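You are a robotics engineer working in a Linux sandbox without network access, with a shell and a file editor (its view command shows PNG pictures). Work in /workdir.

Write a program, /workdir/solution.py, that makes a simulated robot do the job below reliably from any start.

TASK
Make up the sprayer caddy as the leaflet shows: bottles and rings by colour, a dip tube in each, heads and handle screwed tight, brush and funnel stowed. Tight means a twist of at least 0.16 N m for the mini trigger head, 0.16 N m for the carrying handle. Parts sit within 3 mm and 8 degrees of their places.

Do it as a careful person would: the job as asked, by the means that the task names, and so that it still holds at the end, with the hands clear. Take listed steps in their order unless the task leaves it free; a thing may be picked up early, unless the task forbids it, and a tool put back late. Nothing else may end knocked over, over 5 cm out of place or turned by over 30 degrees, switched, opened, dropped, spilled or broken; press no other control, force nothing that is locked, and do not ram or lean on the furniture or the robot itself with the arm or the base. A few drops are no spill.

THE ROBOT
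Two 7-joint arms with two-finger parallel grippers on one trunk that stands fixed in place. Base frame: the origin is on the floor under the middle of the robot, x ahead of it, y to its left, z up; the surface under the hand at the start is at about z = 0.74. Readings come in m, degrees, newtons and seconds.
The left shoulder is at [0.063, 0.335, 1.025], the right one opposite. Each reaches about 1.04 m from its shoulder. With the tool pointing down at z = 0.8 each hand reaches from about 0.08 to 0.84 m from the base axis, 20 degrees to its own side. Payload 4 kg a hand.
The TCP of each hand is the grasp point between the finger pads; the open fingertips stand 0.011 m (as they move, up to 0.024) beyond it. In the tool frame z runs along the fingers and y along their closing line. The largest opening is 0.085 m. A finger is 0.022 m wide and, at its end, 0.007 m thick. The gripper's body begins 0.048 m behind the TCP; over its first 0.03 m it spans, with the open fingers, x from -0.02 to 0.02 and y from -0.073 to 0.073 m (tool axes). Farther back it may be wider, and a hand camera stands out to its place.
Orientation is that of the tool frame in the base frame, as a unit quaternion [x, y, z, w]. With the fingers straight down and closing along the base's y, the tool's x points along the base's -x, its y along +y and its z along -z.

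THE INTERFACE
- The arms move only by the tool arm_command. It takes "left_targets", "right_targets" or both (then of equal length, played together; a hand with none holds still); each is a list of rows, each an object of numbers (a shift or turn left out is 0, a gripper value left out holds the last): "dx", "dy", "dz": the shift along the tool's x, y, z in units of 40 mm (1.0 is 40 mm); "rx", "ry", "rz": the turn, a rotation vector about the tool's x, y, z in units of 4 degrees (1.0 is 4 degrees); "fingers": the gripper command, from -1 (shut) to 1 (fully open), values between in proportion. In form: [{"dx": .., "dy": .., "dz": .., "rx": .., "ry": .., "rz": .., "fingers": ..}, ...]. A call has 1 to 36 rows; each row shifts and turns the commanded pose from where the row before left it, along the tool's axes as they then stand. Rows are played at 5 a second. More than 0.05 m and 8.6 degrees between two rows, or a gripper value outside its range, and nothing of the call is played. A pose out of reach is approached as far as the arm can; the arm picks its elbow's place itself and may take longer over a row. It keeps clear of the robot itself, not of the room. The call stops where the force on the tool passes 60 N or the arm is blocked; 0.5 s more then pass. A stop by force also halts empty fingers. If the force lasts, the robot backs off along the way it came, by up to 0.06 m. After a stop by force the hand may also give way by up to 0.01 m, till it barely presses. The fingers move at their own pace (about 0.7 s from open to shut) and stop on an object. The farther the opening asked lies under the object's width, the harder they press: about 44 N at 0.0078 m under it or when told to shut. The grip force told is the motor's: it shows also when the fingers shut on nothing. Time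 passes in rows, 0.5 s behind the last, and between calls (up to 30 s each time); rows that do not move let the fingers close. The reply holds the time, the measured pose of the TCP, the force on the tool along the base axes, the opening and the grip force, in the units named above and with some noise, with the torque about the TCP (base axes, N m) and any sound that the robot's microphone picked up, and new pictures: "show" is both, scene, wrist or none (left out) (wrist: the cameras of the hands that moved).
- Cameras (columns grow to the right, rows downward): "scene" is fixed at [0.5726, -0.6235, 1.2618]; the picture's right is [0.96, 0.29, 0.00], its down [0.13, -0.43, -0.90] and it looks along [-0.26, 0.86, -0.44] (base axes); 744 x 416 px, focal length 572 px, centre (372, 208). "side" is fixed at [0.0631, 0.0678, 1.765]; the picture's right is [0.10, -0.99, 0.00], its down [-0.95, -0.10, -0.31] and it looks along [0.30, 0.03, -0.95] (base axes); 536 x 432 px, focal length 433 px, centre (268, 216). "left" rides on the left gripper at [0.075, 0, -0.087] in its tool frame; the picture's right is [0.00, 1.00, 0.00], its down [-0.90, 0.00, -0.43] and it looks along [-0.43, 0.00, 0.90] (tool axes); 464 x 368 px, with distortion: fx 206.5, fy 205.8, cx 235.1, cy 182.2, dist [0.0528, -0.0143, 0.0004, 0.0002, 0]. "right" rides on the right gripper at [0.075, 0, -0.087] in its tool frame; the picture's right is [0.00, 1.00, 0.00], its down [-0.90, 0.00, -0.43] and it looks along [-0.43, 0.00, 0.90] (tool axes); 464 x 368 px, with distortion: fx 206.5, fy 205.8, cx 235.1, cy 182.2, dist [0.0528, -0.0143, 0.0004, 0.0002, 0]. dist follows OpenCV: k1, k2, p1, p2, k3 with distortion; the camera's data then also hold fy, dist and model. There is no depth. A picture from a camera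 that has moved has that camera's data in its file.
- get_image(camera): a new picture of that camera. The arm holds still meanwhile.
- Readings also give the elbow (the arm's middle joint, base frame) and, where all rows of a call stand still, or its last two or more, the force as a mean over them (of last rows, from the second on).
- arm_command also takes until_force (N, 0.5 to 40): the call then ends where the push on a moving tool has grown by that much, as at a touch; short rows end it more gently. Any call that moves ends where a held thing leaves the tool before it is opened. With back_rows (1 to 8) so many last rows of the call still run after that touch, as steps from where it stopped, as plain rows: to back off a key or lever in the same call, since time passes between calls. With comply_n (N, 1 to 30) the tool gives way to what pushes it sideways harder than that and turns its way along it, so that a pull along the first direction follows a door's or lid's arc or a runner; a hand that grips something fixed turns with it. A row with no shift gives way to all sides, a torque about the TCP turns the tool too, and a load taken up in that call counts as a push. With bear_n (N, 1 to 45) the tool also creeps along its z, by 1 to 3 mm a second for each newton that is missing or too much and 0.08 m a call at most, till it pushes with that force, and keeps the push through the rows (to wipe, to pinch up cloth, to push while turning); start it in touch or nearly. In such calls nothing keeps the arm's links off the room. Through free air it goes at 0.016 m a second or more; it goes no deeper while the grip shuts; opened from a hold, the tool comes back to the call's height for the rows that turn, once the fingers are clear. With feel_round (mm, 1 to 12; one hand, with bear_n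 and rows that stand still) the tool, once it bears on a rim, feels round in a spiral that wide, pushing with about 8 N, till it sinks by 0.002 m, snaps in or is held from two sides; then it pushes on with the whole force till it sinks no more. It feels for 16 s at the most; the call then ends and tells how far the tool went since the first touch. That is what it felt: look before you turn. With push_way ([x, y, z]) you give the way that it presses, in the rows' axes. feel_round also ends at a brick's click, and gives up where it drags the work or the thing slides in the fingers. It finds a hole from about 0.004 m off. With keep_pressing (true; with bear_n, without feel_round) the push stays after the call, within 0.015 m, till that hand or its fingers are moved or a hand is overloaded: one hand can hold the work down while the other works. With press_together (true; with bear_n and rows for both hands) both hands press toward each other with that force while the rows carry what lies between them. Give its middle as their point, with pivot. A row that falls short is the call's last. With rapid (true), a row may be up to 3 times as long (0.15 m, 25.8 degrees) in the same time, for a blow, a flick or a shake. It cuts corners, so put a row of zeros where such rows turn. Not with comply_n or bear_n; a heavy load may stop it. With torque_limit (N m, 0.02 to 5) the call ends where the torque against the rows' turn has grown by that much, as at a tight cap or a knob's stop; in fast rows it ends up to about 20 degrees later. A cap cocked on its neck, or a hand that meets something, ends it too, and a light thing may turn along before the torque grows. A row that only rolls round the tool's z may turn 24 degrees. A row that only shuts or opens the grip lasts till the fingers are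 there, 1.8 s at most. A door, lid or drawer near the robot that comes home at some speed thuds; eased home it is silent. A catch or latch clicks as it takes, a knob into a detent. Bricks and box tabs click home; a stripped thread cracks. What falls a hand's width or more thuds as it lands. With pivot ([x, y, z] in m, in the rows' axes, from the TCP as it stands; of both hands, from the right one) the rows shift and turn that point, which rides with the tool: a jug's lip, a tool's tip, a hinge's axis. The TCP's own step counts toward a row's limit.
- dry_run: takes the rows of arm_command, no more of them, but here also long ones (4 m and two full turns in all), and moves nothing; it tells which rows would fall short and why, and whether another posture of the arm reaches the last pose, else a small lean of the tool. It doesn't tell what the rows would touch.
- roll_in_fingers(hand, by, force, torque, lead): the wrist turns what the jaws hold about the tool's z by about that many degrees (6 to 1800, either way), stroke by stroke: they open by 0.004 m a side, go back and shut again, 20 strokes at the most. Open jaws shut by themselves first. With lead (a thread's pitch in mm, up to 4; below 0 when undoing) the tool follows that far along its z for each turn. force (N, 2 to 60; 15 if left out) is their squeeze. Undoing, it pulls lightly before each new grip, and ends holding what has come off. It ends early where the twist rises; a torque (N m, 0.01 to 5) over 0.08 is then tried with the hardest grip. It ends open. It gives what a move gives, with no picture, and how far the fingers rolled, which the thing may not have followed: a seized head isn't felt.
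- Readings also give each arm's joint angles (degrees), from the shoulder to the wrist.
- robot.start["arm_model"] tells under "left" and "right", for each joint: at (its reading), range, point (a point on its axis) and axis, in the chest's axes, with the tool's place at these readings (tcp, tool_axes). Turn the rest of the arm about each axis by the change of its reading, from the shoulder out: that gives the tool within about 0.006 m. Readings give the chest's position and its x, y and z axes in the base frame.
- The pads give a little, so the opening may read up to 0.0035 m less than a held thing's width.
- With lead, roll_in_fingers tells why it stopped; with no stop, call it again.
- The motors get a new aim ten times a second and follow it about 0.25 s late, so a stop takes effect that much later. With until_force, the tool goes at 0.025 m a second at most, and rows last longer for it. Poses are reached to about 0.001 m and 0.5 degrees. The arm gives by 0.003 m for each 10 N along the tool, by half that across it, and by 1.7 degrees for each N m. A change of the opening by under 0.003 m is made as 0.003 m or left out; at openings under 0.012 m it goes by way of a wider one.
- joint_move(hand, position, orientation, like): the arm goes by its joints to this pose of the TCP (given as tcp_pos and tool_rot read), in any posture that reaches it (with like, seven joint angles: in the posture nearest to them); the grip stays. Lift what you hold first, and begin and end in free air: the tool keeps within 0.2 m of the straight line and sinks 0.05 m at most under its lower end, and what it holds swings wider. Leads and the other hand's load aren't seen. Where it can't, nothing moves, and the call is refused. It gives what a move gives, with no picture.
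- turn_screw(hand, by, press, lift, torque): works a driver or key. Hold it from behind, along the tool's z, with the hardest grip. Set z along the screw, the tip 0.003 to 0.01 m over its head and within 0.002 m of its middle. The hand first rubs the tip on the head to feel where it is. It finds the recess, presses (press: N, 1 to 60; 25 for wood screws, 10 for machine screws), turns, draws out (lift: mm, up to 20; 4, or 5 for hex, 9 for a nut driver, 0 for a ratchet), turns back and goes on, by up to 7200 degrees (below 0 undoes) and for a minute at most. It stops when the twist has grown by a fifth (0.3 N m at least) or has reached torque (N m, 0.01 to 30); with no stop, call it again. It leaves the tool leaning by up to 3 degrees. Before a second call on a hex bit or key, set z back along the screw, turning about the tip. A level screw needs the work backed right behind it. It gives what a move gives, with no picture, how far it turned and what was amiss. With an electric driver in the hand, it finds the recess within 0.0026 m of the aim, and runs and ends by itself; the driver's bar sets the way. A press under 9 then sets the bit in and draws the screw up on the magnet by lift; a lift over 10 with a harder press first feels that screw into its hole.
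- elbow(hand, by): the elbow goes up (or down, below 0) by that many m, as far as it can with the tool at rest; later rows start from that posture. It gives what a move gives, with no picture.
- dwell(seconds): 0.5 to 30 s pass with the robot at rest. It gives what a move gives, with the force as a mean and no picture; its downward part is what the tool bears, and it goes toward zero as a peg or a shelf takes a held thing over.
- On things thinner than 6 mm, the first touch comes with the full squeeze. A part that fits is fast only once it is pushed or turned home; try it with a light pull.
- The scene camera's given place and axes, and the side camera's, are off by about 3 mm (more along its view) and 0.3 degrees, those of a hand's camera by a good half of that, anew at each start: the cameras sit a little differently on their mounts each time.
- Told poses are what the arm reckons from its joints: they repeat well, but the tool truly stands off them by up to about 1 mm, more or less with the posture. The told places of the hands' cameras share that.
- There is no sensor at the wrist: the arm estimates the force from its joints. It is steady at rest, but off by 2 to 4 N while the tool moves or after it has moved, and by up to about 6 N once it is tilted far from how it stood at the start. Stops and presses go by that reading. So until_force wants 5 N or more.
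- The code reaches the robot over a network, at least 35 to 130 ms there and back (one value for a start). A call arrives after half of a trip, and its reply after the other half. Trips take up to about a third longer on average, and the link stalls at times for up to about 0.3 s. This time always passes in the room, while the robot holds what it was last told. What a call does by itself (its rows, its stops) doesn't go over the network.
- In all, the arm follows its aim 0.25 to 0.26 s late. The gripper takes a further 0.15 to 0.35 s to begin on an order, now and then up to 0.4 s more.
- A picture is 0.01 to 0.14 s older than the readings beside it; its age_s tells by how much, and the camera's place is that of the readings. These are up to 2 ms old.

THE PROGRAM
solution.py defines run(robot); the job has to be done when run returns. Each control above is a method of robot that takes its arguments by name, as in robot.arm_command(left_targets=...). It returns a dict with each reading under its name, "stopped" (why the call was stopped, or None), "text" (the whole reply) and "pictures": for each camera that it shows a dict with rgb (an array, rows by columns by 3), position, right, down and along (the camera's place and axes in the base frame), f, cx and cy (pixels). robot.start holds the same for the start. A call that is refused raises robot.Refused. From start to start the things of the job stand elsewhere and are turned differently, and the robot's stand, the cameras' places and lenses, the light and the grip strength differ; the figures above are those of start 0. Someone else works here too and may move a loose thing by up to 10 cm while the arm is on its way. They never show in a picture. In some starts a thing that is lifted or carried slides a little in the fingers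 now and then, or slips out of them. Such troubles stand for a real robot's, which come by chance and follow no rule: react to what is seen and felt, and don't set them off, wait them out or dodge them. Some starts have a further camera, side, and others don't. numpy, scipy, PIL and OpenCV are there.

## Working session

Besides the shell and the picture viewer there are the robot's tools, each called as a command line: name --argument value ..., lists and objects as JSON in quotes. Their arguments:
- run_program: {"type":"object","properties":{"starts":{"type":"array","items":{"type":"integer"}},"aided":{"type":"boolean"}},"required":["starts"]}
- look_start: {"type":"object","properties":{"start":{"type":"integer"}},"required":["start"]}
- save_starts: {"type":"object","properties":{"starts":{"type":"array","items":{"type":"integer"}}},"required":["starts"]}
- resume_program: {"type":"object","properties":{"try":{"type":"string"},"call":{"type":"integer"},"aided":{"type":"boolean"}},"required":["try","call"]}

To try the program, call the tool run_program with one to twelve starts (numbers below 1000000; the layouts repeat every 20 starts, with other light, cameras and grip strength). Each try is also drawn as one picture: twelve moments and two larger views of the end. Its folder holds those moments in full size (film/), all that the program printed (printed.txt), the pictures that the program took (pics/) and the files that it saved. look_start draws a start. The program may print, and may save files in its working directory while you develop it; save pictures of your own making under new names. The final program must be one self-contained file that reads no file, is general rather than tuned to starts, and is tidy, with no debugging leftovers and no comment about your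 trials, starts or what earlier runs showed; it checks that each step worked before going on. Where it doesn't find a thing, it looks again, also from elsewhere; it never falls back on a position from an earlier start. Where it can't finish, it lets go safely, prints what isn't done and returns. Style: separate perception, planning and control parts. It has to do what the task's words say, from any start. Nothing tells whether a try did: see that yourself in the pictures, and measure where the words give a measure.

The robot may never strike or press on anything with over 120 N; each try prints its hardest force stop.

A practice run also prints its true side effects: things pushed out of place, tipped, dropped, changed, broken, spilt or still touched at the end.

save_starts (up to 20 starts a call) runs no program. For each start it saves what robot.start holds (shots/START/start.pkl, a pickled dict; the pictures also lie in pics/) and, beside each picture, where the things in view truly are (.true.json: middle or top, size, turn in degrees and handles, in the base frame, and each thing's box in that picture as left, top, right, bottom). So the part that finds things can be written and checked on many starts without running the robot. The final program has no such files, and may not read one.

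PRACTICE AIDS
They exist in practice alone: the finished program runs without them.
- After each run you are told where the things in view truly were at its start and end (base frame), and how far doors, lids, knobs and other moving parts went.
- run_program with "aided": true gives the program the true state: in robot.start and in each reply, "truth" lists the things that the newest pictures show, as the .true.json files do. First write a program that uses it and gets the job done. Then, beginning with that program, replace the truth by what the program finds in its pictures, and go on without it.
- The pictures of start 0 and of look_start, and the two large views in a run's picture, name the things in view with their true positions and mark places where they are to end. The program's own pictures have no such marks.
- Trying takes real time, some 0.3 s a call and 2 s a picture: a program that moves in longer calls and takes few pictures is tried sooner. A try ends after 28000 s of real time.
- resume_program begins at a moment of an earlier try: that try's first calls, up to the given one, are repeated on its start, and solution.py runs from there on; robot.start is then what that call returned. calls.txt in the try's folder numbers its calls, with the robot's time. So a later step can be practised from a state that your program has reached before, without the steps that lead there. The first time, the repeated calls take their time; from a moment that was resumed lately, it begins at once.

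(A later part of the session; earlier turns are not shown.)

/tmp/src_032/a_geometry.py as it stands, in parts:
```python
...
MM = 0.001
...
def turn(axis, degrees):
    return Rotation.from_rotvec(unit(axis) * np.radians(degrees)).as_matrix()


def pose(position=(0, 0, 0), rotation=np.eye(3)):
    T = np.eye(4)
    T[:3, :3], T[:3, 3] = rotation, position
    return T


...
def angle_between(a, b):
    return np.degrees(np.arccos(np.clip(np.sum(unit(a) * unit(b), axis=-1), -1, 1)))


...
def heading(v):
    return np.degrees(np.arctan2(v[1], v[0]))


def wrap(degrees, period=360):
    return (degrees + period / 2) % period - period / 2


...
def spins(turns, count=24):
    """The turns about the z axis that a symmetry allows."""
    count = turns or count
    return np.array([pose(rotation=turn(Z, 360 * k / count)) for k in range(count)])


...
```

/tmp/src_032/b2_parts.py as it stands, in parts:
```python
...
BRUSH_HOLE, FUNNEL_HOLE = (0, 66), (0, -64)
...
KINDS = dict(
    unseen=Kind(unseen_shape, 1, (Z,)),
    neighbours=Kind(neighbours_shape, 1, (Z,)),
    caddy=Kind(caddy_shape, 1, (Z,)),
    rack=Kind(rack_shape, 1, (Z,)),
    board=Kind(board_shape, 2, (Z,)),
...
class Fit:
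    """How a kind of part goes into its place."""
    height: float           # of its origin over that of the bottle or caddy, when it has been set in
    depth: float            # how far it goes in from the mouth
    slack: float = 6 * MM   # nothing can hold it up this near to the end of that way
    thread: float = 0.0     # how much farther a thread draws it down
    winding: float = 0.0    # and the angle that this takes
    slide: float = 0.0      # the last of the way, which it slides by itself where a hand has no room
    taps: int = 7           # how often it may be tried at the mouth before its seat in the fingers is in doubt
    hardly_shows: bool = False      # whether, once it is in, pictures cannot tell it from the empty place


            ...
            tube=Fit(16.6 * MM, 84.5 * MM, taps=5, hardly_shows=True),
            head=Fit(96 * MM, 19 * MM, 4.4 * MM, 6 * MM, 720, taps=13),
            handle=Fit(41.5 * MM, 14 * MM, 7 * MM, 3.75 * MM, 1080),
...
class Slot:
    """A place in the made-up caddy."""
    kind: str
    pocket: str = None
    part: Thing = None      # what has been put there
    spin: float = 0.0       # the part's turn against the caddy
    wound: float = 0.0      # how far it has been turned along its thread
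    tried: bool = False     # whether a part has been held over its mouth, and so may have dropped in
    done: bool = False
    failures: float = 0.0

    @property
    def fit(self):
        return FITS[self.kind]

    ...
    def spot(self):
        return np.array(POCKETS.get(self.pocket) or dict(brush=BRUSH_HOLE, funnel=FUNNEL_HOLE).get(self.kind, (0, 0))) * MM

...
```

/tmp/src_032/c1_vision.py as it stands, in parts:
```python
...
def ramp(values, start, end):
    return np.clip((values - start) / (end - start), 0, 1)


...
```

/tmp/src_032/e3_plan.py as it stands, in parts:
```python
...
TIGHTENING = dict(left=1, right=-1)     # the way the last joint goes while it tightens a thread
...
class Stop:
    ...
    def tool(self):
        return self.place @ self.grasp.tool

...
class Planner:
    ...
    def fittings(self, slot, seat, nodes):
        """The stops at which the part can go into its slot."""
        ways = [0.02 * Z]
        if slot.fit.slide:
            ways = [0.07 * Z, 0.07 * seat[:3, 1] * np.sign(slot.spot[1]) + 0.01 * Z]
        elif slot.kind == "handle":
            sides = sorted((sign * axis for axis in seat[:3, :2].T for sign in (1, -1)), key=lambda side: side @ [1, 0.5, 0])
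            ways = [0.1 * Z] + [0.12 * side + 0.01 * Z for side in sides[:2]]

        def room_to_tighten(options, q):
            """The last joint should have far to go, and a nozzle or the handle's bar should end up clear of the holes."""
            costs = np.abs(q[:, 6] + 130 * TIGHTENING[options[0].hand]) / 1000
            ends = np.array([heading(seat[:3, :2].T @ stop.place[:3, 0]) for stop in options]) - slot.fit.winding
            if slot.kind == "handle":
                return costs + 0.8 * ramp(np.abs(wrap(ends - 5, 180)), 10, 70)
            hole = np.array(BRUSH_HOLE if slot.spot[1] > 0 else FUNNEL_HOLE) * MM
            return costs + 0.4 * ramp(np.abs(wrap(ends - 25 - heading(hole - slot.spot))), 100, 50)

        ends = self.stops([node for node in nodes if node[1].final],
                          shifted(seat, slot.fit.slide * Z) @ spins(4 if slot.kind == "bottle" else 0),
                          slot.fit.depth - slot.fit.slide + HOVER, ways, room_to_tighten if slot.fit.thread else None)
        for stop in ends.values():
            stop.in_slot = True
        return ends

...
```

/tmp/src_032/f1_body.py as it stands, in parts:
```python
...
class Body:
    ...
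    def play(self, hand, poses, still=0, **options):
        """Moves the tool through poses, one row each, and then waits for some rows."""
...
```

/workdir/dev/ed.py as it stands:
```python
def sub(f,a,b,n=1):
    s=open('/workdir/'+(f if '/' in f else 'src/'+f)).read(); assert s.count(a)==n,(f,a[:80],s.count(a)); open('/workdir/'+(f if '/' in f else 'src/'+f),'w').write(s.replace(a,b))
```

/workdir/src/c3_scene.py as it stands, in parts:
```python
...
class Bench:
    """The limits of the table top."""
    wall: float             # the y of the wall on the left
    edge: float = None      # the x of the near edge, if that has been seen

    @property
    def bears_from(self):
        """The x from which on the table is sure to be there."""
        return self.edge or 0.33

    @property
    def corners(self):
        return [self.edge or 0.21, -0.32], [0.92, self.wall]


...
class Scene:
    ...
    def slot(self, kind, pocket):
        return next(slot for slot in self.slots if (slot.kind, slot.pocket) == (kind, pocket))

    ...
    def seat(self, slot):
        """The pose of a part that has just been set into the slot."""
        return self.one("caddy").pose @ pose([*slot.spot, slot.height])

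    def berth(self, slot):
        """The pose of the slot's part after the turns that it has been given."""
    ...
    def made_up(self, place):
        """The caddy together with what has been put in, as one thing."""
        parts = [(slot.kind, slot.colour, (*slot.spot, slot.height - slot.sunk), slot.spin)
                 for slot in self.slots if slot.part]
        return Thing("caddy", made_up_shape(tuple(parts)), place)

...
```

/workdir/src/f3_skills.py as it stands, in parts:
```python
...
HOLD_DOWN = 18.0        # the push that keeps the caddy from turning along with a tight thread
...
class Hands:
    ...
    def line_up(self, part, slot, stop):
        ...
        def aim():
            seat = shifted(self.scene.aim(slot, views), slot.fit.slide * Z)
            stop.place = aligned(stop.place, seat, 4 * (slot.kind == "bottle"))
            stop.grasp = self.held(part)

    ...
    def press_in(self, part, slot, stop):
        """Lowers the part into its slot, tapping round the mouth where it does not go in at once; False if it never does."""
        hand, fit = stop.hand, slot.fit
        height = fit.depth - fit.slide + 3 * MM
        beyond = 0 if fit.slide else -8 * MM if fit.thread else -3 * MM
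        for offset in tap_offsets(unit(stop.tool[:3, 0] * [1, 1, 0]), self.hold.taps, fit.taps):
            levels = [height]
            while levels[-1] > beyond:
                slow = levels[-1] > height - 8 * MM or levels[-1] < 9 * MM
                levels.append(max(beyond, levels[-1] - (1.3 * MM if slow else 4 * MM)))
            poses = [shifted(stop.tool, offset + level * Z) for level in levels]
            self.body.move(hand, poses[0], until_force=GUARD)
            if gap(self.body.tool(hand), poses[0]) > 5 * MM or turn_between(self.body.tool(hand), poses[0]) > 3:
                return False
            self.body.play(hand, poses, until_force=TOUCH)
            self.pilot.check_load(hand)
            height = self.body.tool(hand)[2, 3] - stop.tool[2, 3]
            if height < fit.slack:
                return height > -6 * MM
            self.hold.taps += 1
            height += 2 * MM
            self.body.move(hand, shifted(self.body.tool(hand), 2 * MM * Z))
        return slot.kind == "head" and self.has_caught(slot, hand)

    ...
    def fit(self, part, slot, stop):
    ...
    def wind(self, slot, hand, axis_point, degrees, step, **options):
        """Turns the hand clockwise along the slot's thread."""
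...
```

```bash
cd /workdir && grep -n "FIT head" runs/032_start46/log.txt | head; awk '/FIT head/{c++} c==1' runs/032_start46/log.txt | head -120 | cut -c1-220
```

```text
646:684s c440 u78 FIT head at the green pocket right tilt 2 w18 at [0.4248 0.0511 0.8946] cost 0.00 open 0.032 rise 0.025
828:878s c555 u87 FIT head at the red pocket left tilt 2 w18 at [0.5239 0.0509 0.894 ] cost 0.01 open 0.032 rise 0.025
964:1053s c642 u96 FIT head at the blue pocket right tilt 2 w18 at [0.5313 0.1498 0.894 ] cost 0.09 open 0.032 rise 0.025
1106:1201s c721 u103 FIT head at the yellow pocket left tilt 1 w18 at [0.4326 0.1573 0.8954] cost 0.00 open 0.032 rise 0.025
684s c440 u78 FIT head at the green pocket right tilt 2 w18 at [0.4248 0.0511 0.8946] cost 0.00 open 0.032 rise 0.025
684s c440 u78 REFUSED joint_move it found no way there; nothing moved
689s c442 u78    . joint r 0  [0.4934 0.0206 0.974 ] F [0.9, -1.2, 1.6] Mz -0.07 w 0.018 33.7 q [ 21  36  -8  76 -22  68  70]
693s c443 u78    . joint r 0  [0.503  0.0509 0.9598] F [1.6, -1.3, -0.3] Mz -0.02 w 0.018 34.0 q [ 40  40  -3  64   3  75 137]
694s c444 u78    . arm_c r 2  [0.5032 0.0508 0.9596] F [1.5, -1.2, -0.4] Mz -0.03 w 0.018 33.8 q [ 40  40  -3  64   3  75 137]
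694s c445 u78  recheck caddy True m-0.00 s0.76 d[ 0.  -0.4  0. ] r[0. 0. 0.]  v105 
694s c445 u78  recheck head True m-0.53 s0.67 d[0. 0. 0.] r[0. 0. 0.]  v105 
694s c445 u78  aim [0.427  0.0507 0.842 ] d[1.6 0.4 0. ] r[0. 0. 0.] ov118
695s c446 u78    . arm_c r 2  [0.4268 0.0505 0.9405] F [0.1, -1.8, -0.2] Mz -0.12 w 0.018 33.8 q [ 44  34  -4  80   4  65 130]
696s c447 u78    . arm_c r 2 {'until_force': 12.0} [0.4267 0.0508 0.9213] F [0.6, -1.0, 0.8] Mz 0.06 w 0.018 33.3 q [ 44  35  -4  82   4  62 130]
698s c448 u78    . arm_c r 2  [0.4267 0.0508 0.9213] F [0.6, -0.9, 0.9] Mz 0.06 w 0.018 33.6 q [ 44  35  -4  82   4  62 130]
698s c449 u78  recheck caddy True m0.08 s0.71 d[-0.  -0.1  0. ] r[-0. -0. -0.]  v106 
698s c450 u79  load head m-0.27 s0.82 d[ 0.8  0.4 -1.4] r[-0.4  3.  -0.5] [ 0.8  0.4 52. ]  v106 SLID px1.7 ov119
698s c450 u80  register True m0.05 s0.74 [-3.5 -0.4  1.2]
698s c450 u81  cross head True m-0.15 s0.68 98 d[ 0.5  0.1 -0.7] r[ 0.5 -0.3  0.3] v106 v107 ov120
698s c450 u81  aim [0.427  0.0506 0.842 ] d[1.6 0.3 0. ] r[0. 0. 0.] ov121
701s c451 u81    . arm_c r 1 {'until_force': 12.0} [0.4246 0.0509 0.9162] F [0.8, -0.4, 1.8] Mz -0.08 w 0.018 33.8 q [ 46  35  -2  82   4  62 129]
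704s c452 u81    . arm_c r 22 {'until_force': 7.0} [0.4249 0.0513 0.9006] F [-0.4, -2.1, 0.9] Mz -0.03 w 0.018 34.3 q [ 46  36  -2  83   5  59 128] stopped in row 15 (right hand): the force on the tool changed by as much
704s c452 u81     . off [-0.   0.4 13.9]
705s c453 u81    . arm_c r 1  [0.4248 0.0509 0.9035] F [1.3, -0.6, -0.6] Mz -0.02 w 0.018 33.9 q [ 46  36  -2  83   5  60 128]
706s c454 u81    . arm_c r 1 {'until_force': 12.0} [0.4235 0.0504 0.9037] F [0.9, -2.3, 0.7] Mz -0.02 w 0.018 34.6 q [ 46  36  -3  84   5  60 129]
706s c454 u81     . off [-0.6 -0.6  1.1]
708s c455 u81    . arm_c r 14 {'until_force': 7.0} [0.4241 0.0512 0.9027] F [0.8, -1.1, -0.5] Mz -0.1 w 0.018 34.6 q [ 46  36  -3  83   5  60 129] stopped in row 6 (right hand): the force on the tool changed by as much a
708s c455 u81     . off [-0.   0.2 16. ]
709s c456 u81    . arm_c r 1  [0.4241 0.0511 0.9052] F [-0.2, -2.1, -1.0] Mz -0.05 w 0.018 34.2 q [ 46  36  -3  83   5  60 129]
709s c457 u81    . arm_c r 1 {'until_force': 12.0} [0.425  0.0509 0.9051] F [0.0, -1.4, -0.6] Mz -0.05 w 0.018 34.0 q [ 46  36  -3  83   5  60 129]
712s c458 u81    . arm_c r 15 {'until_force': 7.0} [0.4259 0.0513 0.9033] F [1.0, -1.5, 0.7] Mz -0.13 w 0.018 33.5 q [ 46  36  -3  83   5  60 128] stopped in row 7 (right hand): the force on the tool changed by as much a
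712s c458 u81     . off [ 0.2  0.4 16.6]
712s c459 u81    . arm_c r 1  [0.4259 0.0503 0.9056] F [0.7, -1.3, -0.5] Mz -0.06 w 0.018 33.2 q [ 46  36  -3  83   5  60 128]
713s c460 u81    . arm_c r 1 {'until_force': 12.0} [0.4245 0.0494 0.9052] F [1.0, -0.4, -0.8] Mz -0.08 w 0.018 33.8 q [ 46  36  -3  83   5  60 129]
715s c461 u81    . arm_c r 16 {'until_force': 7.0} [0.4244 0.0506 0.9031] F [-1.4, -1.0, 0.4] Mz -0.11 w 0.018 33.8 q [ 46  36  -3  83   5  60 129] stopped in row 7 (right hand): the force on the tool changed by as much 
715s c461 u81     . off [-0.1  0.3 16.4]
716s c462 u81    . arm_c r 1  [0.4244 0.0504 0.9055] F [0.9, -1.3, -0.1] Mz -0.05 w 0.018 33.6 q [ 46  36  -3  83   5  60 129]
717s c463 u81    . arm_c r 1 {'until_force': 12.0} [0.4247 0.0517 0.9052] F [1.8, -1.5, 0.1] Mz -0.03 w 0.018 33.6 q [ 46  36  -3  83   5  60 128]
719s c464 u81    . arm_c r 16 {'until_force': 7.0} [0.4254 0.052  0.9016] F [0.0, -2.2, 1.4] Mz -0.03 w 0.018 34.0 q [ 46  36  -3  83   5  60 128] stopped in row 9 (right hand): the force on the tool changed by as much a
719s c464 u81     . off [ 0.1  0.4 14.9]
720s c465 u81    . arm_c r 1  [0.4252 0.0517 0.9036] F [0.0, -1.1, -0.1] Mz -0.01 w 0.018 33.6 q [ 46  36  -3  83   5  60 128]
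721s c466 u81    . arm_c r 1 {'until_force': 12.0} [0.4249 0.0495 0.9036] F [0.3, -0.7, -0.1] Mz -0.05 w 0.018 34.0 q [ 46  36  -3  84   5  60 128]
722s c467 u81    . arm_c r 14 {'until_force': 7.0} [0.4254 0.0503 0.9016] F [0.2, 0.6, 1.0] Mz -0.11 w 0.018 33.9 q [ 46  36  -4  83   6  60 128] stopped in row 6 (right hand): the force on the tool changed by as much as
722s c467 u81     . off [ 0.1  0.1 14.9]
723s c468 u81    . arm_c r 1  [0.4252 0.05   0.9035] F [-1.1, -0.9, -1.9] Mz -0.18 w 0.018 33.8 q [ 45  36  -4  83   6  60 128]
724s c469 u81    . arm_c r 1 {'until_force': 12.0} [0.4244 0.0511 0.9037] F [0.5, -1.5, -0.3] Mz -0.1 w 0.018 33.3 q [ 45  36  -4  83   5  60 129]
726s c470 u81    . arm_c r 14 {'until_force': 7.0} [0.4243 0.0511 0.9024] F [0.0, -2.7, 1.5] Mz -0.07 w 0.018 33.8 q [ 46  36  -4  83   6  60 128] stopped in row 6 (right hand): the force on the tool changed by as much a
726s c470 u81     . off [-0.2 -0.5 15.7]
727s c471 u81    . arm_c r 1  [0.4245 0.051  0.9046] F [0.3, -1.5, -0.1] Mz -0.03 w 0.018 34.0 q [ 45  36  -4  83   5  60 128]
727s c472 u81    . arm_c r 1 {'until_force': 12.0} [0.4233 0.0514 0.9045] F [0.7, -0.9, -0.8] Mz -0.06 w 0.018 33.9 q [ 45  36  -4  83   6  60 128]
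729s c473 u81    . arm_c r 15 {'until_force': 7.0} [0.4234 0.0513 0.9029] F [0.9, -1.1, -0.2] Mz -0.05 w 0.018 33.8 q [ 45  36  -4  83   6  60 128] stopped in row 7 (right hand): the force on the tool changed by as much 
729s c473 u81     . off [ 0.   0.3 16.2]
730s c474 u81    . arm_c r 1  [0.4235 0.0514 0.9048] F [-1.0, -0.4, -2.2] Mz -0.05 w 0.018 33.8 q [ 45  36  -4  83   6  60 128]
731s c475 u81    . arm_c r 1 {'until_force': 12.0} [0.4264 0.0511 0.9047] F [-0.9, -0.8, 0.0] Mz -0.13 w 0.018 33.7 q [ 45  36  -4  83   6  60 128]
733s c476 u81    . arm_c r 15 {'until_force': 7.0} [0.4266 0.0508 0.9034] F [0.1, -0.2, 1.0] Mz -0.07 w 0.018 34.1 q [ 45  36  -4  83   6  60 128] stopped in row 7 (right hand): the force on the tool changed by as much a
733s c476 u81     . off [ 0.1 -0.1 16.7]
734s c477 u81    . arm_c r 1  [0.4265 0.051  0.9055] F [-0.4, -1.3, -0.3] Mz -0.06 w 0.018 34.2 q [ 45  36  -4  83   6  60 128]
734s c478 u81    . arm_c r 1 {'until_force': 12.0} [0.4227 0.05   0.905 ] F [0.6, -1.5, -0.8] Mz -0.01 w 0.018 34.2 q [ 45  36  -4  84   6  60 128]
738s c479 u81    . arm_c r 16 {'until_force': 7.0} [0.4231 0.0502 0.8962] F [-0.2, -0.9, 1.3] Mz -0.07 w 0.018 33.8 q [ 45  36  -4  84   6  59 128] stopped in row 13 (right hand): the force on the tool changed by as much
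738s c479 u81     . off [-0.4  0.   9.5]
738s c479 u81  in: head True calls 29 d[-1.8 -0.7  1.5] r[ 0.1 -0.   0.3] seat [0.427  0.0506 0.842 ]
746s c480 u81    . arm_c r 36 {'bear_n': 12, 'torque_limit': 0.35} [0.4271 0.048  0.8937] F [-1.9, -1.5, 12.5] Mz 0.01 w 0.018 33.7 q [ 72  43  49  86 -37  66 -86]
746s c480 u81     . off [ 1.3  0.1 -0.4]
746s c480 u81   wind 249.9 twist 0.01 w0.018
746s c481 u81    . arm_c r 1  [0.4275 0.0481 0.8939] F [-1.4, -1.2, 4.5] Mz -0.03 w 0.018 34.1 q [ 72  43  49  86 -37  67 -86]
746s c481 u81  THREAD True sunk 2.3 wound 250
747s c482 u81    . arm_c r 2  [0.4275 0.0482 0.8939] F [-1.3, -1.2, 4.4] Mz -0.04 w 0.018 33.3 q [ 72  43  49  86 -37  67 -86]
750s c483 u81    . arm_c r 13 {'bear_n': 12, 'torque_limit': 0.35} [0.4255 0.0489 0.8925] F [-1.7, -0.2, 14.3] Mz 0.0 w 0.018 33.6 q [  82   50   67   87  -48   72 -159]
750s c483 u81     . off [ 1.7  1.3 -0.6]
750s c483 u81   wind 330.1 twist 0.0 w0.018
751s c484 u81    . arm_c r 1  [0.4261 0.0493 0.8927] F [-2.0, -2.6, 3.4] Mz 0.0 w 0.018 33.9 q [  81   50   67   87  -48   72 -160]
753s c485 u81    . arm_c r 1  [0.4259 0.0492 0.8928] F [0.1, -1.1, -0.7] Mz -0.03 w 0.0853 0.1 q [  82   50   67   87  -48   72 -160]
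754s c486 u81    . arm_c r 1  [0.4261 0.0498 0.8905] F [0.3, -1.0, -0.5] Mz -0.06 w 0.0853 0.0 q [  80   51   66   84  -47   75 -160]
754s c486 u81     . off [ 0.8 -0.2 -2. ]
760s c487 u81    . arm_c r 24  [0.4253 0.0511 0.8924] F [0.2, -0.9, -0.7] Mz -0.11 w 0.0853 0.0 q [ 59  38  23  83 -16  62  -4]
761s c488 u81    . arm_c r 1  [0.4253 0.0511 0.8922] F [0.2, -1.0, -0.7] Mz -0.09 w 0.018 29.6 q [ 59  38  23  83 -16  62  -4]
767s c489 u81    . arm_c r 26 {'bear_n': 12, 'torque_limit': 0.35} [0.4266 0.0503 0.8901] F [-1.3, -2.4, 12.4] Mz -0.17 w 0.018 29.5 q [  79   50   63   84  -45   74 -162]
767s c489 u81     . off [ 1.4  0.7 -0.9]
767s c489 u81   wind 510.0 twist -0.17 w0.018
768s c490 u81    . arm_c r 1  [0.4269 0.0505 0.8902] F [-0.9, -3.0, 5.2] Mz -0.19 w 0.018 29.6 q [  79   50   63   84  -45   74 -162]
770s c491 u81    . arm_c r 1  [0.4269 0.0502 0.8903] F [0.8, -1.6, -0.9] Mz -0.21 w 0.0853 0.1 q [  79   50   63   84  -45   74 -162]
770s c492 u81    . arm_c r 1  [0.4257 0.0512 0.8875] F [0.4, -0.8, 0.7] Mz -0.06 w 0.0853 0.0 q [  79   50   63   84  -45   73 -162]
770s c492 u81     . off [ 0.4  1.2 -2.6]
776s c493 u81    . arm_c r 24  [0.4249 0.0501 0.8902] F [0.1, -1.3, -0.7] Mz -0.02 w 0.0853 0.0 q [ 57  38  18  83 -13  61  -6]
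778s c494 u81    . arm_c r 1  [0.4248 0.05   0.8902] F [0.0, -1.4, -0.7] Mz -0.02 w 0.018 33.8 q [ 57  38  18  83 -13  61  -6]
783s c495 u81    . arm_c r 22 {'bear_n': 12, 'torque_limit': 0.35} [0.4266 0.0505 0.8885] F [0.1, -0.5, 11.1] Mz 0.08 w 0.018 34.1 q [  75   46   53   84  -38   69 -136]
783s c495 u81     . off [ 1.2  0.5 -0.4]
783s c495 u81   wind 660.0 twist 0.08 w0.018
784s c496 u81    . arm_c r 5 {'bear_n': 18.0} [0.4267 0.0509 0.8883] F [-0.2, -1.5, 17.5] Mz -0.1 w 0.018 34.4 q [  76   47   55   84  -40   70 -145]
784s c496 u81     . off [1.3 0.9 3.5]
784s c496 u81   wind 669.6 twist -0.1 w0.018
786s c497 u81    . arm_c r 5 {'bear_n': 18.0} [0.4269 0.0507 0.8882] F [-1.7, -1.4, 17.7] Mz -0.17 w 0.018 33.7 q [  76   47   57   84  -41   70 -154]
786s c497 u81     . off [1.5 0.8 5.8]
786s c497 u81   wind 679.9 twist -0.17 w0.018
787s c498 u81    . arm_c r 1  [0.4273 0.0506 0.8884] F [-1.0, -2.2, 11.2] Mz -0.12 w 0.018 33.2 q [  76   47   57   84  -41   71 -154]
788s c499 u81    . arm_c r 1  [0.4271 0.0504 0.8885] F [0.2, -2.0, -0.4] Mz -0.1 w 0.0853 0.1 q [  76   47   57   84  -41   71 -154]
789s c500 u81    . arm_c r 1  [0.4246 0.05   0.8822] F [1.8, -0.6, 0.3] Mz -0.02 w 0.0853 0.1 q [  77   48   57   85  -42   70 -154]
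789s c500 u81     . off [-0.7  0.  -6. ]
795s c501 u81    . arm_c r 24  [0.4258 0.0496 0.8885] F [-0.2, -0.8, 0.3] Mz -0.18 w 0.0853 0.2 q [53 38 12 83 -8 60  0]
796s c502 u81    . arm_c r 1  [0.4259 0.0495 0.8886] F [-0.2, -0.7, 0.1] Mz -0.19 w 0.018 29.9 q [53 38 12 83 -8 60  0]
798s c503 u81    . arm_c r 4 {'bear_n': 18.0} [0.4261 0.0503 0.8881] F [-2.2, -3.1, 17.4] Mz -0.13 w 0.018 29.6 q [53 38 12 83 -8 60  0]
799s c504 u81    . arm_c r 5 {'bear_n': 18.0} [0.4265 0.0511 0.8867] F [-1.0, -3.9, 13.9] Mz -0.01 w 0.018 29.8 q [ 54  38  14  83 -10  60  -8]
799s c504 u81     . off [1.1 1.3 4.4]
799s c504 u81   wind 690.0 twist -0.01 w0.018
801s c505 u81    . arm_c r 5 {'bear_n': 18.0} [0.4263 0.0508 0.8858] F [-1.3, -3.8, 22.7] Mz -0.12 w 0.018 29.5 q [ 56  38  17  84 -12  60 -17]
801s c505 u81     . off [0.9 1.  3.8]
801s c505 u81   wind 699.9 twist -0.12 w0.018
803s c506 u81    . arm_c r 5 {'bear_n': 18.0} [0.4261 0.0503 0.8858] F [-3.0, -3.4, 17.2] Mz 0.1 w 0.018 29.9 q [ 57  38  19  84 -14  60 -25]
803s c506 u81     . off [0.8 0.5 7.6]
803s c506 u81   wind 709.3 twist 0.1 w0.018
804s c507 u81    . arm_c r 3 {'bear_n': 18.0} [0.4258 0.0503 0.8858] F [-2.1, -5.2, 17.7] Mz 0.24 w 0.018 29.7 q [ 58  39  20  84 -14  60 -28]
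804s c507 u81     . off [0.5 0.5 5.7]
804s c507 u81   wind 713.4 twist 0.24 w0.018
805s c508 u82    . arm_c r 3 {'bear_n': 18.0} [0.4259 0.0504 0.8857] F [-2.3, -4.1, 16.5] Mz 0.29 w 0.0185 29.7 q [ 58  39  21  84 -15  60 -32]
805s c508 u82     . off [0.6 0.6 5.8]
805s c508 u82   wind 717.0 twist 0.29 w0.0185
806s c509 u82    . arm_c r 3 {'bear_n': 18.0} [0.426  0.0505 0.8857] F [-2.8, -4.2, 19.8] Mz 0.43 w 0.0185 29.8 q [ 59  39  22  84 -15  61 -35]
806s c509 u82     . off [0.7 0.7 5.5]
806s c509 u82   wind 720.9 twist 0.43 w0.0185
806s c509 u82  tight head from -160 turned 721 spin 89
807s c510 u82    . arm_c r 1  [0.426  0.0505 0.8857] F [-1.8, -4.4, 10.2] Mz 0.45 w 0.0185 29.9 q [ 59  39  22  84 -15  61 -35]
809s c511 u82    . arm_c r 1  [0.4259 0.0504 0.8858] F [-0.3, -1.8, 1.4] Mz -0.09 w 0.032 0.1 q [ 59  39  22  84 -15  61 -36]
811s c512 u82    . arm_c r 5 {'until_force': 12.0} [0.4258 0.0506 0.9258] F [0.3, -0.7, -2.6] Mz -0.1 w 0.032 0.1 q [ 59  36  23  80 -14  66 -38]
811s c512 u82     . off [ 0.1  0.  -5. ]
```

```bash
cd /workdir && cat src/a_geometry.py | sed -n 1,103p && cat dev/ed.py && cat dev/cp.py
```

```text
"""Makes up the sprayer caddy: bottles, rings, dip tubes, trigger heads, handle, brush and funnel.

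The file has these parts: geometry, part models, perception, planning, control and the job itself.
Lengths are in metres and angles in degrees, unless a name or a comment says otherwise.
"""
import itertools
from dataclasses import dataclass, replace
from functools import cached_property, lru_cache

import cv2
import numpy as np
from scipy.spatial import ConvexHull
from scipy.spatial.transform import Rotation

# ======================================================================================
# Geometry
# ======================================================================================

MM = 0.001
X, Y, Z = np.eye(3)
DOWN = np.diag([-1.0, 1.0, -1.0])      # fingers straight down, closing along the base's y


def unit(v):
    v = np.asarray(v, float)
    return v / np.maximum(np.linalg.norm(v, axis=-1, keepdims=True), 1e-12)


def turn(axis, degrees):
    return Rotation.from_rotvec(unit(axis) * np.radians(degrees)).as_matrix()


def pose(position=(0, 0, 0), rotation=np.eye(3)):
    T = np.eye(4)
    T[:3, :3], T[:3, 3] = rotation, position
    return T


def invert(T):
    return pose(-T[:3, :3].T @ T[:3, 3], T[:3, :3].T)


def carry(T, points):
    return np.asarray(points) @ T[:3, :3].T + T[:3, 3]


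def shifted(T, shift):
    return pose(T[:3, 3] + shift, T[:3, :3])


def turned(T, axis, degrees, centre):
    R = turn(axis, degrees)
    return pose(centre + R @ (T[:3, 3] - centre), R @ T[:3, :3])


def rotation_vector(R):
    return Rotation.from_matrix(R).as_rotvec()


def angle_between(a, b):
    return np.degrees(np.arccos(np.clip(np.sum(unit(a) * unit(b), axis=-1), -1, 1)))


def turn_between(A, B):
    return np.degrees(np.linalg.norm(rotation_vector(A[:3, :3].T @ B[:3, :3])))


def gap(A, B):
    return np.linalg.norm(A[:3, 3] - B[:3, 3])


def heading(v):
    return np.degrees(np.arctan2(v[1], v[0]))


def wrap(degrees, period=360):
    return (degrees + period / 2) % period - period / 2


def swing(a, b):
    """The shortest rotation that takes direction a to direction b."""
    axis = np.cross(a, b)
    if np.linalg.norm(axis) < 1e-9:
        axis = np.cross(a, X if abs(unit(a)[0]) < 0.9 else Y)
    return turn(axis, angle_between(a, b))


def spins(turns, count=24):
    """The turns about the z axis that a symmetry allows."""
    count = turns or count
    return np.array([pose(rotation=turn(Z, 360 * k / count)) for k in range(count)])


def orthonormal(R):
    u, _, vt = np.linalg.svd(R)
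    return u @ vt


def blend(A, B, share):
    spin = Rotation.from_rotvec(share * rotation_vector(A[:3, :3].T @ B[:3, :3])).as_matrix()
    return pose(A[:3, 3] + share * (B[:3, 3] - A[:3, 3]), A[:3, :3] @ spin)


def sub(f,a,b,n=1):
    s=open('/workdir/'+(f if '/' in f else 'src/'+f)).read(); assert s.count(a)==n,(f,a[:80],s.count(a)); open('/workdir/'+(f if '/' in f else 'src/'+f),'w').write(s.replace(a,b))
from dv import *
class FakeRobot:
    Refused=Exception
    def __init__(s,start): s.start=start
def load_cp(run,call):
    cp=pickle.load(open(sorted(glob.glob(f'/workdir/runs/{run}*/cp/{call}.pkl'))[0],'rb')); j=Job(FakeRobot(cp['start'])); sc=j.scene
    sc.bench=Bench(cp['wall'],cp.get('edge')); sc.things=[make(k,P,c) for k,P,c,h in cp['things']]; j.body.mounts=cp['mounts']
    for x,(i,spin,done) in zip(sc.slots,cp['slots']): x.part=None if i is None else sc.things[i]; x.spin=spin; x.done=done; x.wound=x.fit.winding*done
    return j
def load_views(run,want,fixed=False):
    out={}; f=open(sorted(glob.glob(f'/workdir/runs/{run}*/views.pkl'))[0],'rb')
    while True:
        try: i,cam,pic,png,mount,tools,openings,col,things=pickle.load(f)
        except EOFError: return out
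        if i in want and cam in HANDS or fixed and cam not in HANDS:
            v=View(dict(pic,rgb=cv2.imdecode(png,1)),mount,cam if cam in HANDS else None,tools,openings,col); v.things=[make(k,P,c).at(P,h) for k,P,c,h in things]; out[i if cam in HANDS else cam]=v
def sd(st): return st and (f"{st.hand} tilt {angle_between(st.tool[:3,2],-Z):.0f} w{st.grasp.width/MM:.0f} at {st.tool[:3,3]} cost {st.cost:.2f}" if isinstance(st,Stop) else f"meet {st.taker} {st.cost:.2f}")
```

```bash
cd /workdir && cp -r src /tmp/src_pre_yaw && python3 - <<'E'
import sys; sys.path.insert(0,'dev')
from ed import sub
sub('b2_parts.py','''    hardly_shows: bool = False      # whether''','''    heading: float = 0.0    # its turn against the caddy in the leaflet
    hardly_shows: bool = False      # whether''')
sub('b2_parts.py','6 * MM, 720, taps=13)','6 * MM, 720, taps=13, heading=180)')
sub('b2_parts.py',"    spin: float = 0.0       # the part's turn against the caddy\n","    spin: float = 0.0       # the part's turn against the leaflet's\n")
sub('b2_parts.py','''    @property
    def to_go(self):''','''    @property
    def turns(self):
        """How many turns of the part fit the slot; 0 for any. A screwed part that keeps failing may point anywhere."""
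        return 0 if self.fit.thread and self.failures >= 5 else KINDS[self.kind].turns

    @property
    def to_go(self):''')
sub('c3_scene.py','''pose([*slot.spot, slot.height])

''','''pose([*slot.spot, slot.height], turn(Z, slot.fit.heading))

''')
sub('c3_scene.py','slot.height - slot.sunk), slot.spin)','slot.height - slot.sunk), slot.fit.heading + slot.spin)')
sub('e3_plan.py','''            """The last joint should have far to go, and a nozzle or the handle's bar should end up clear of the holes."""
            costs = np.abs(q[:, 6] + 130 * TIGHTENING[options[0].hand]) / 1000
            ends = np.array([heading(seat[:3, :2].T @ stop.place[:3, 0]) for stop in options]) - slot.fit.winding
            if slot.kind == "handle":
                return costs + 0.8 * ramp(np.abs(wrap(ends - 5, 180)), 10, 70)
            hole = np.array(BRUSH_HOLE if slot.spot[1] > 0 else FUNNEL_HOLE) * MM
            return costs + 0.4 * ramp(np.abs(wrap(ends - 25 - heading(hole - slot.spot))), 100, 50)
''','''            """The last joint should have far to go, and the part should point much as in the leaflet."""
            astray = np.array([angle_between(stop.place[:3, 0], seat[:3, 0]) for stop in options])
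            return (np.abs(q[:, 6] + 130 * TIGHTENING[options[0].hand]) / 1000
                    + np.abs(wrap(astray, 360 / KINDS[slot.kind].turns)) / 200)
''')
sub('e3_plan.py','spins(4 if slot.kind == "bottle" else 0),','spins(slot.turns),')
sub('f3_skills.py','4 * (slot.kind == "bottle"))','slot.turns)')
sub('f3_skills.py','''        height = self.body.tool(hand)[2, 3]
        self.wind(''','''        self.body.play(hand, [], still=8, bear_n=HOLD_DOWN)
        height = self.body.tool(hand)[2, 3]
        self.wind(''')
E
grep -n "turns" src/*.py | cut -c1-170
```

```text
src/a_geometry.py:88:def spins(turns, count=24):
src/a_geometry.py:89:    """The turns about the z axis that a symmetry allows."""
src/a_geometry.py:90:    count = turns or count
src/b2_parts.py:104:    turns: int          # how many turns about its z axis leave it looking the same; 0 for a round thing
src/b2_parts.py:195:    def turns(self):
src/b2_parts.py:196:        """How many turns of the part fit the slot; 0 for any. A screwed part that keeps failing may point anywhere."""
src/b2_parts.py:197:        return 0 if self.fit.thread and self.failures >= 5 else KINDS[self.kind].turns
src/b2_parts.py:230:    """The point about which a held part turns when it slides in the fingers."""
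src/c1_vision.py:63:        if not KINDS[thing.kind].turns:
src/c2_find.py:116:    shape, turns, ups = thing.shape, KINDS[thing.kind].turns, KINDS[thing.kind].ups
src/c2_find.py:118:        ups = spread_directions(20) if turns else [turn(Y, angle) @ Z for angle in range(0, 181, 20)]
src/c2_find.py:121:        period = 360 if abs(up[2]) < 0.999 else 360 / turns if turns else 1
src/c2_find.py:130:    """Slides each pose over the area and returns the placings that the evidence favours most."""
src/c2_find.py:161:    """How far the thing's surface moves, at most, between two poses; turns that cannot be seen do not count."""
src/c2_find.py:162:    turns, shape = KINDS[thing.kind].turns, thing.shape
src/c2_find.py:163:    if not turns:
src/c2_find.py:167:    return min(np.linalg.norm(carry(A, corners) - carry(B @ pose(rotation=turn(Z, 360 * k / turns)), corners), axis=1).max()
src/c2_find.py:168:               for k in range(turns))
src/c3_scene.py:105:        """The pose of the slot's part after the turns that it has been given."""
src/c3_scene.py:281:        """Fits a held part as the other hand's camera sees it, and returns that sighting.
src/e3_plan.py:72:    for spin in spins(KINDS[kind].turns, 12):
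src/e3_plan.py:157:        return self.stops(nodes, place @ spins(KINDS[self.part.kind].turns), next(free, heights[-1]) + 4 * MM)
src/e3_plan.py:172:                    + np.abs(wrap(astray, 360 / KINDS[slot.kind].turns)) / 200)
src/e3_plan.py:175:                          shifted(seat, slot.fit.slide * Z) @ spins(slot.turns),
src/e3_plan.py:188:            turns = [turn(Z, yaw) @ turn(X, lean) @ turn(Y, roll) @ swing(across, Y)
src/e3_plan.py:190:            places = np.array([pose(point - R @ middle, R) for R in turns for point in MEETING_POINTS
src/e3_plan.py:257:            for yaw, spin in itertools.product(range(first, first + sector, 30), spins(1 if up[2] > 0.99 else kind.turns, 2)):
src/f3_skills.py:16:def aligned(place, seat, turns):
src/f3_skills.py:19:    if turns:
src/f3_skills.py:20:        R = turn(Z, wrap(heading(seat[:3, 0]) - heading(R[:, 0]), 360 / turns)) @ R
src/f3_skills.py:195:        """Brings the part to just over its slot's mouth; returns the tool pose at which it will be in."""
src/f3_skills.py:203:            stop.place = aligned(stop.place, seat, slot.turns)
src/g_job.py:30:        """Searches the views for what is wanted of a kind; if they fall short, returns the best false trail."""
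src/g_job.py:160:        """Runs a step and returns how much of a failure it was, from 0 to 1."""
```

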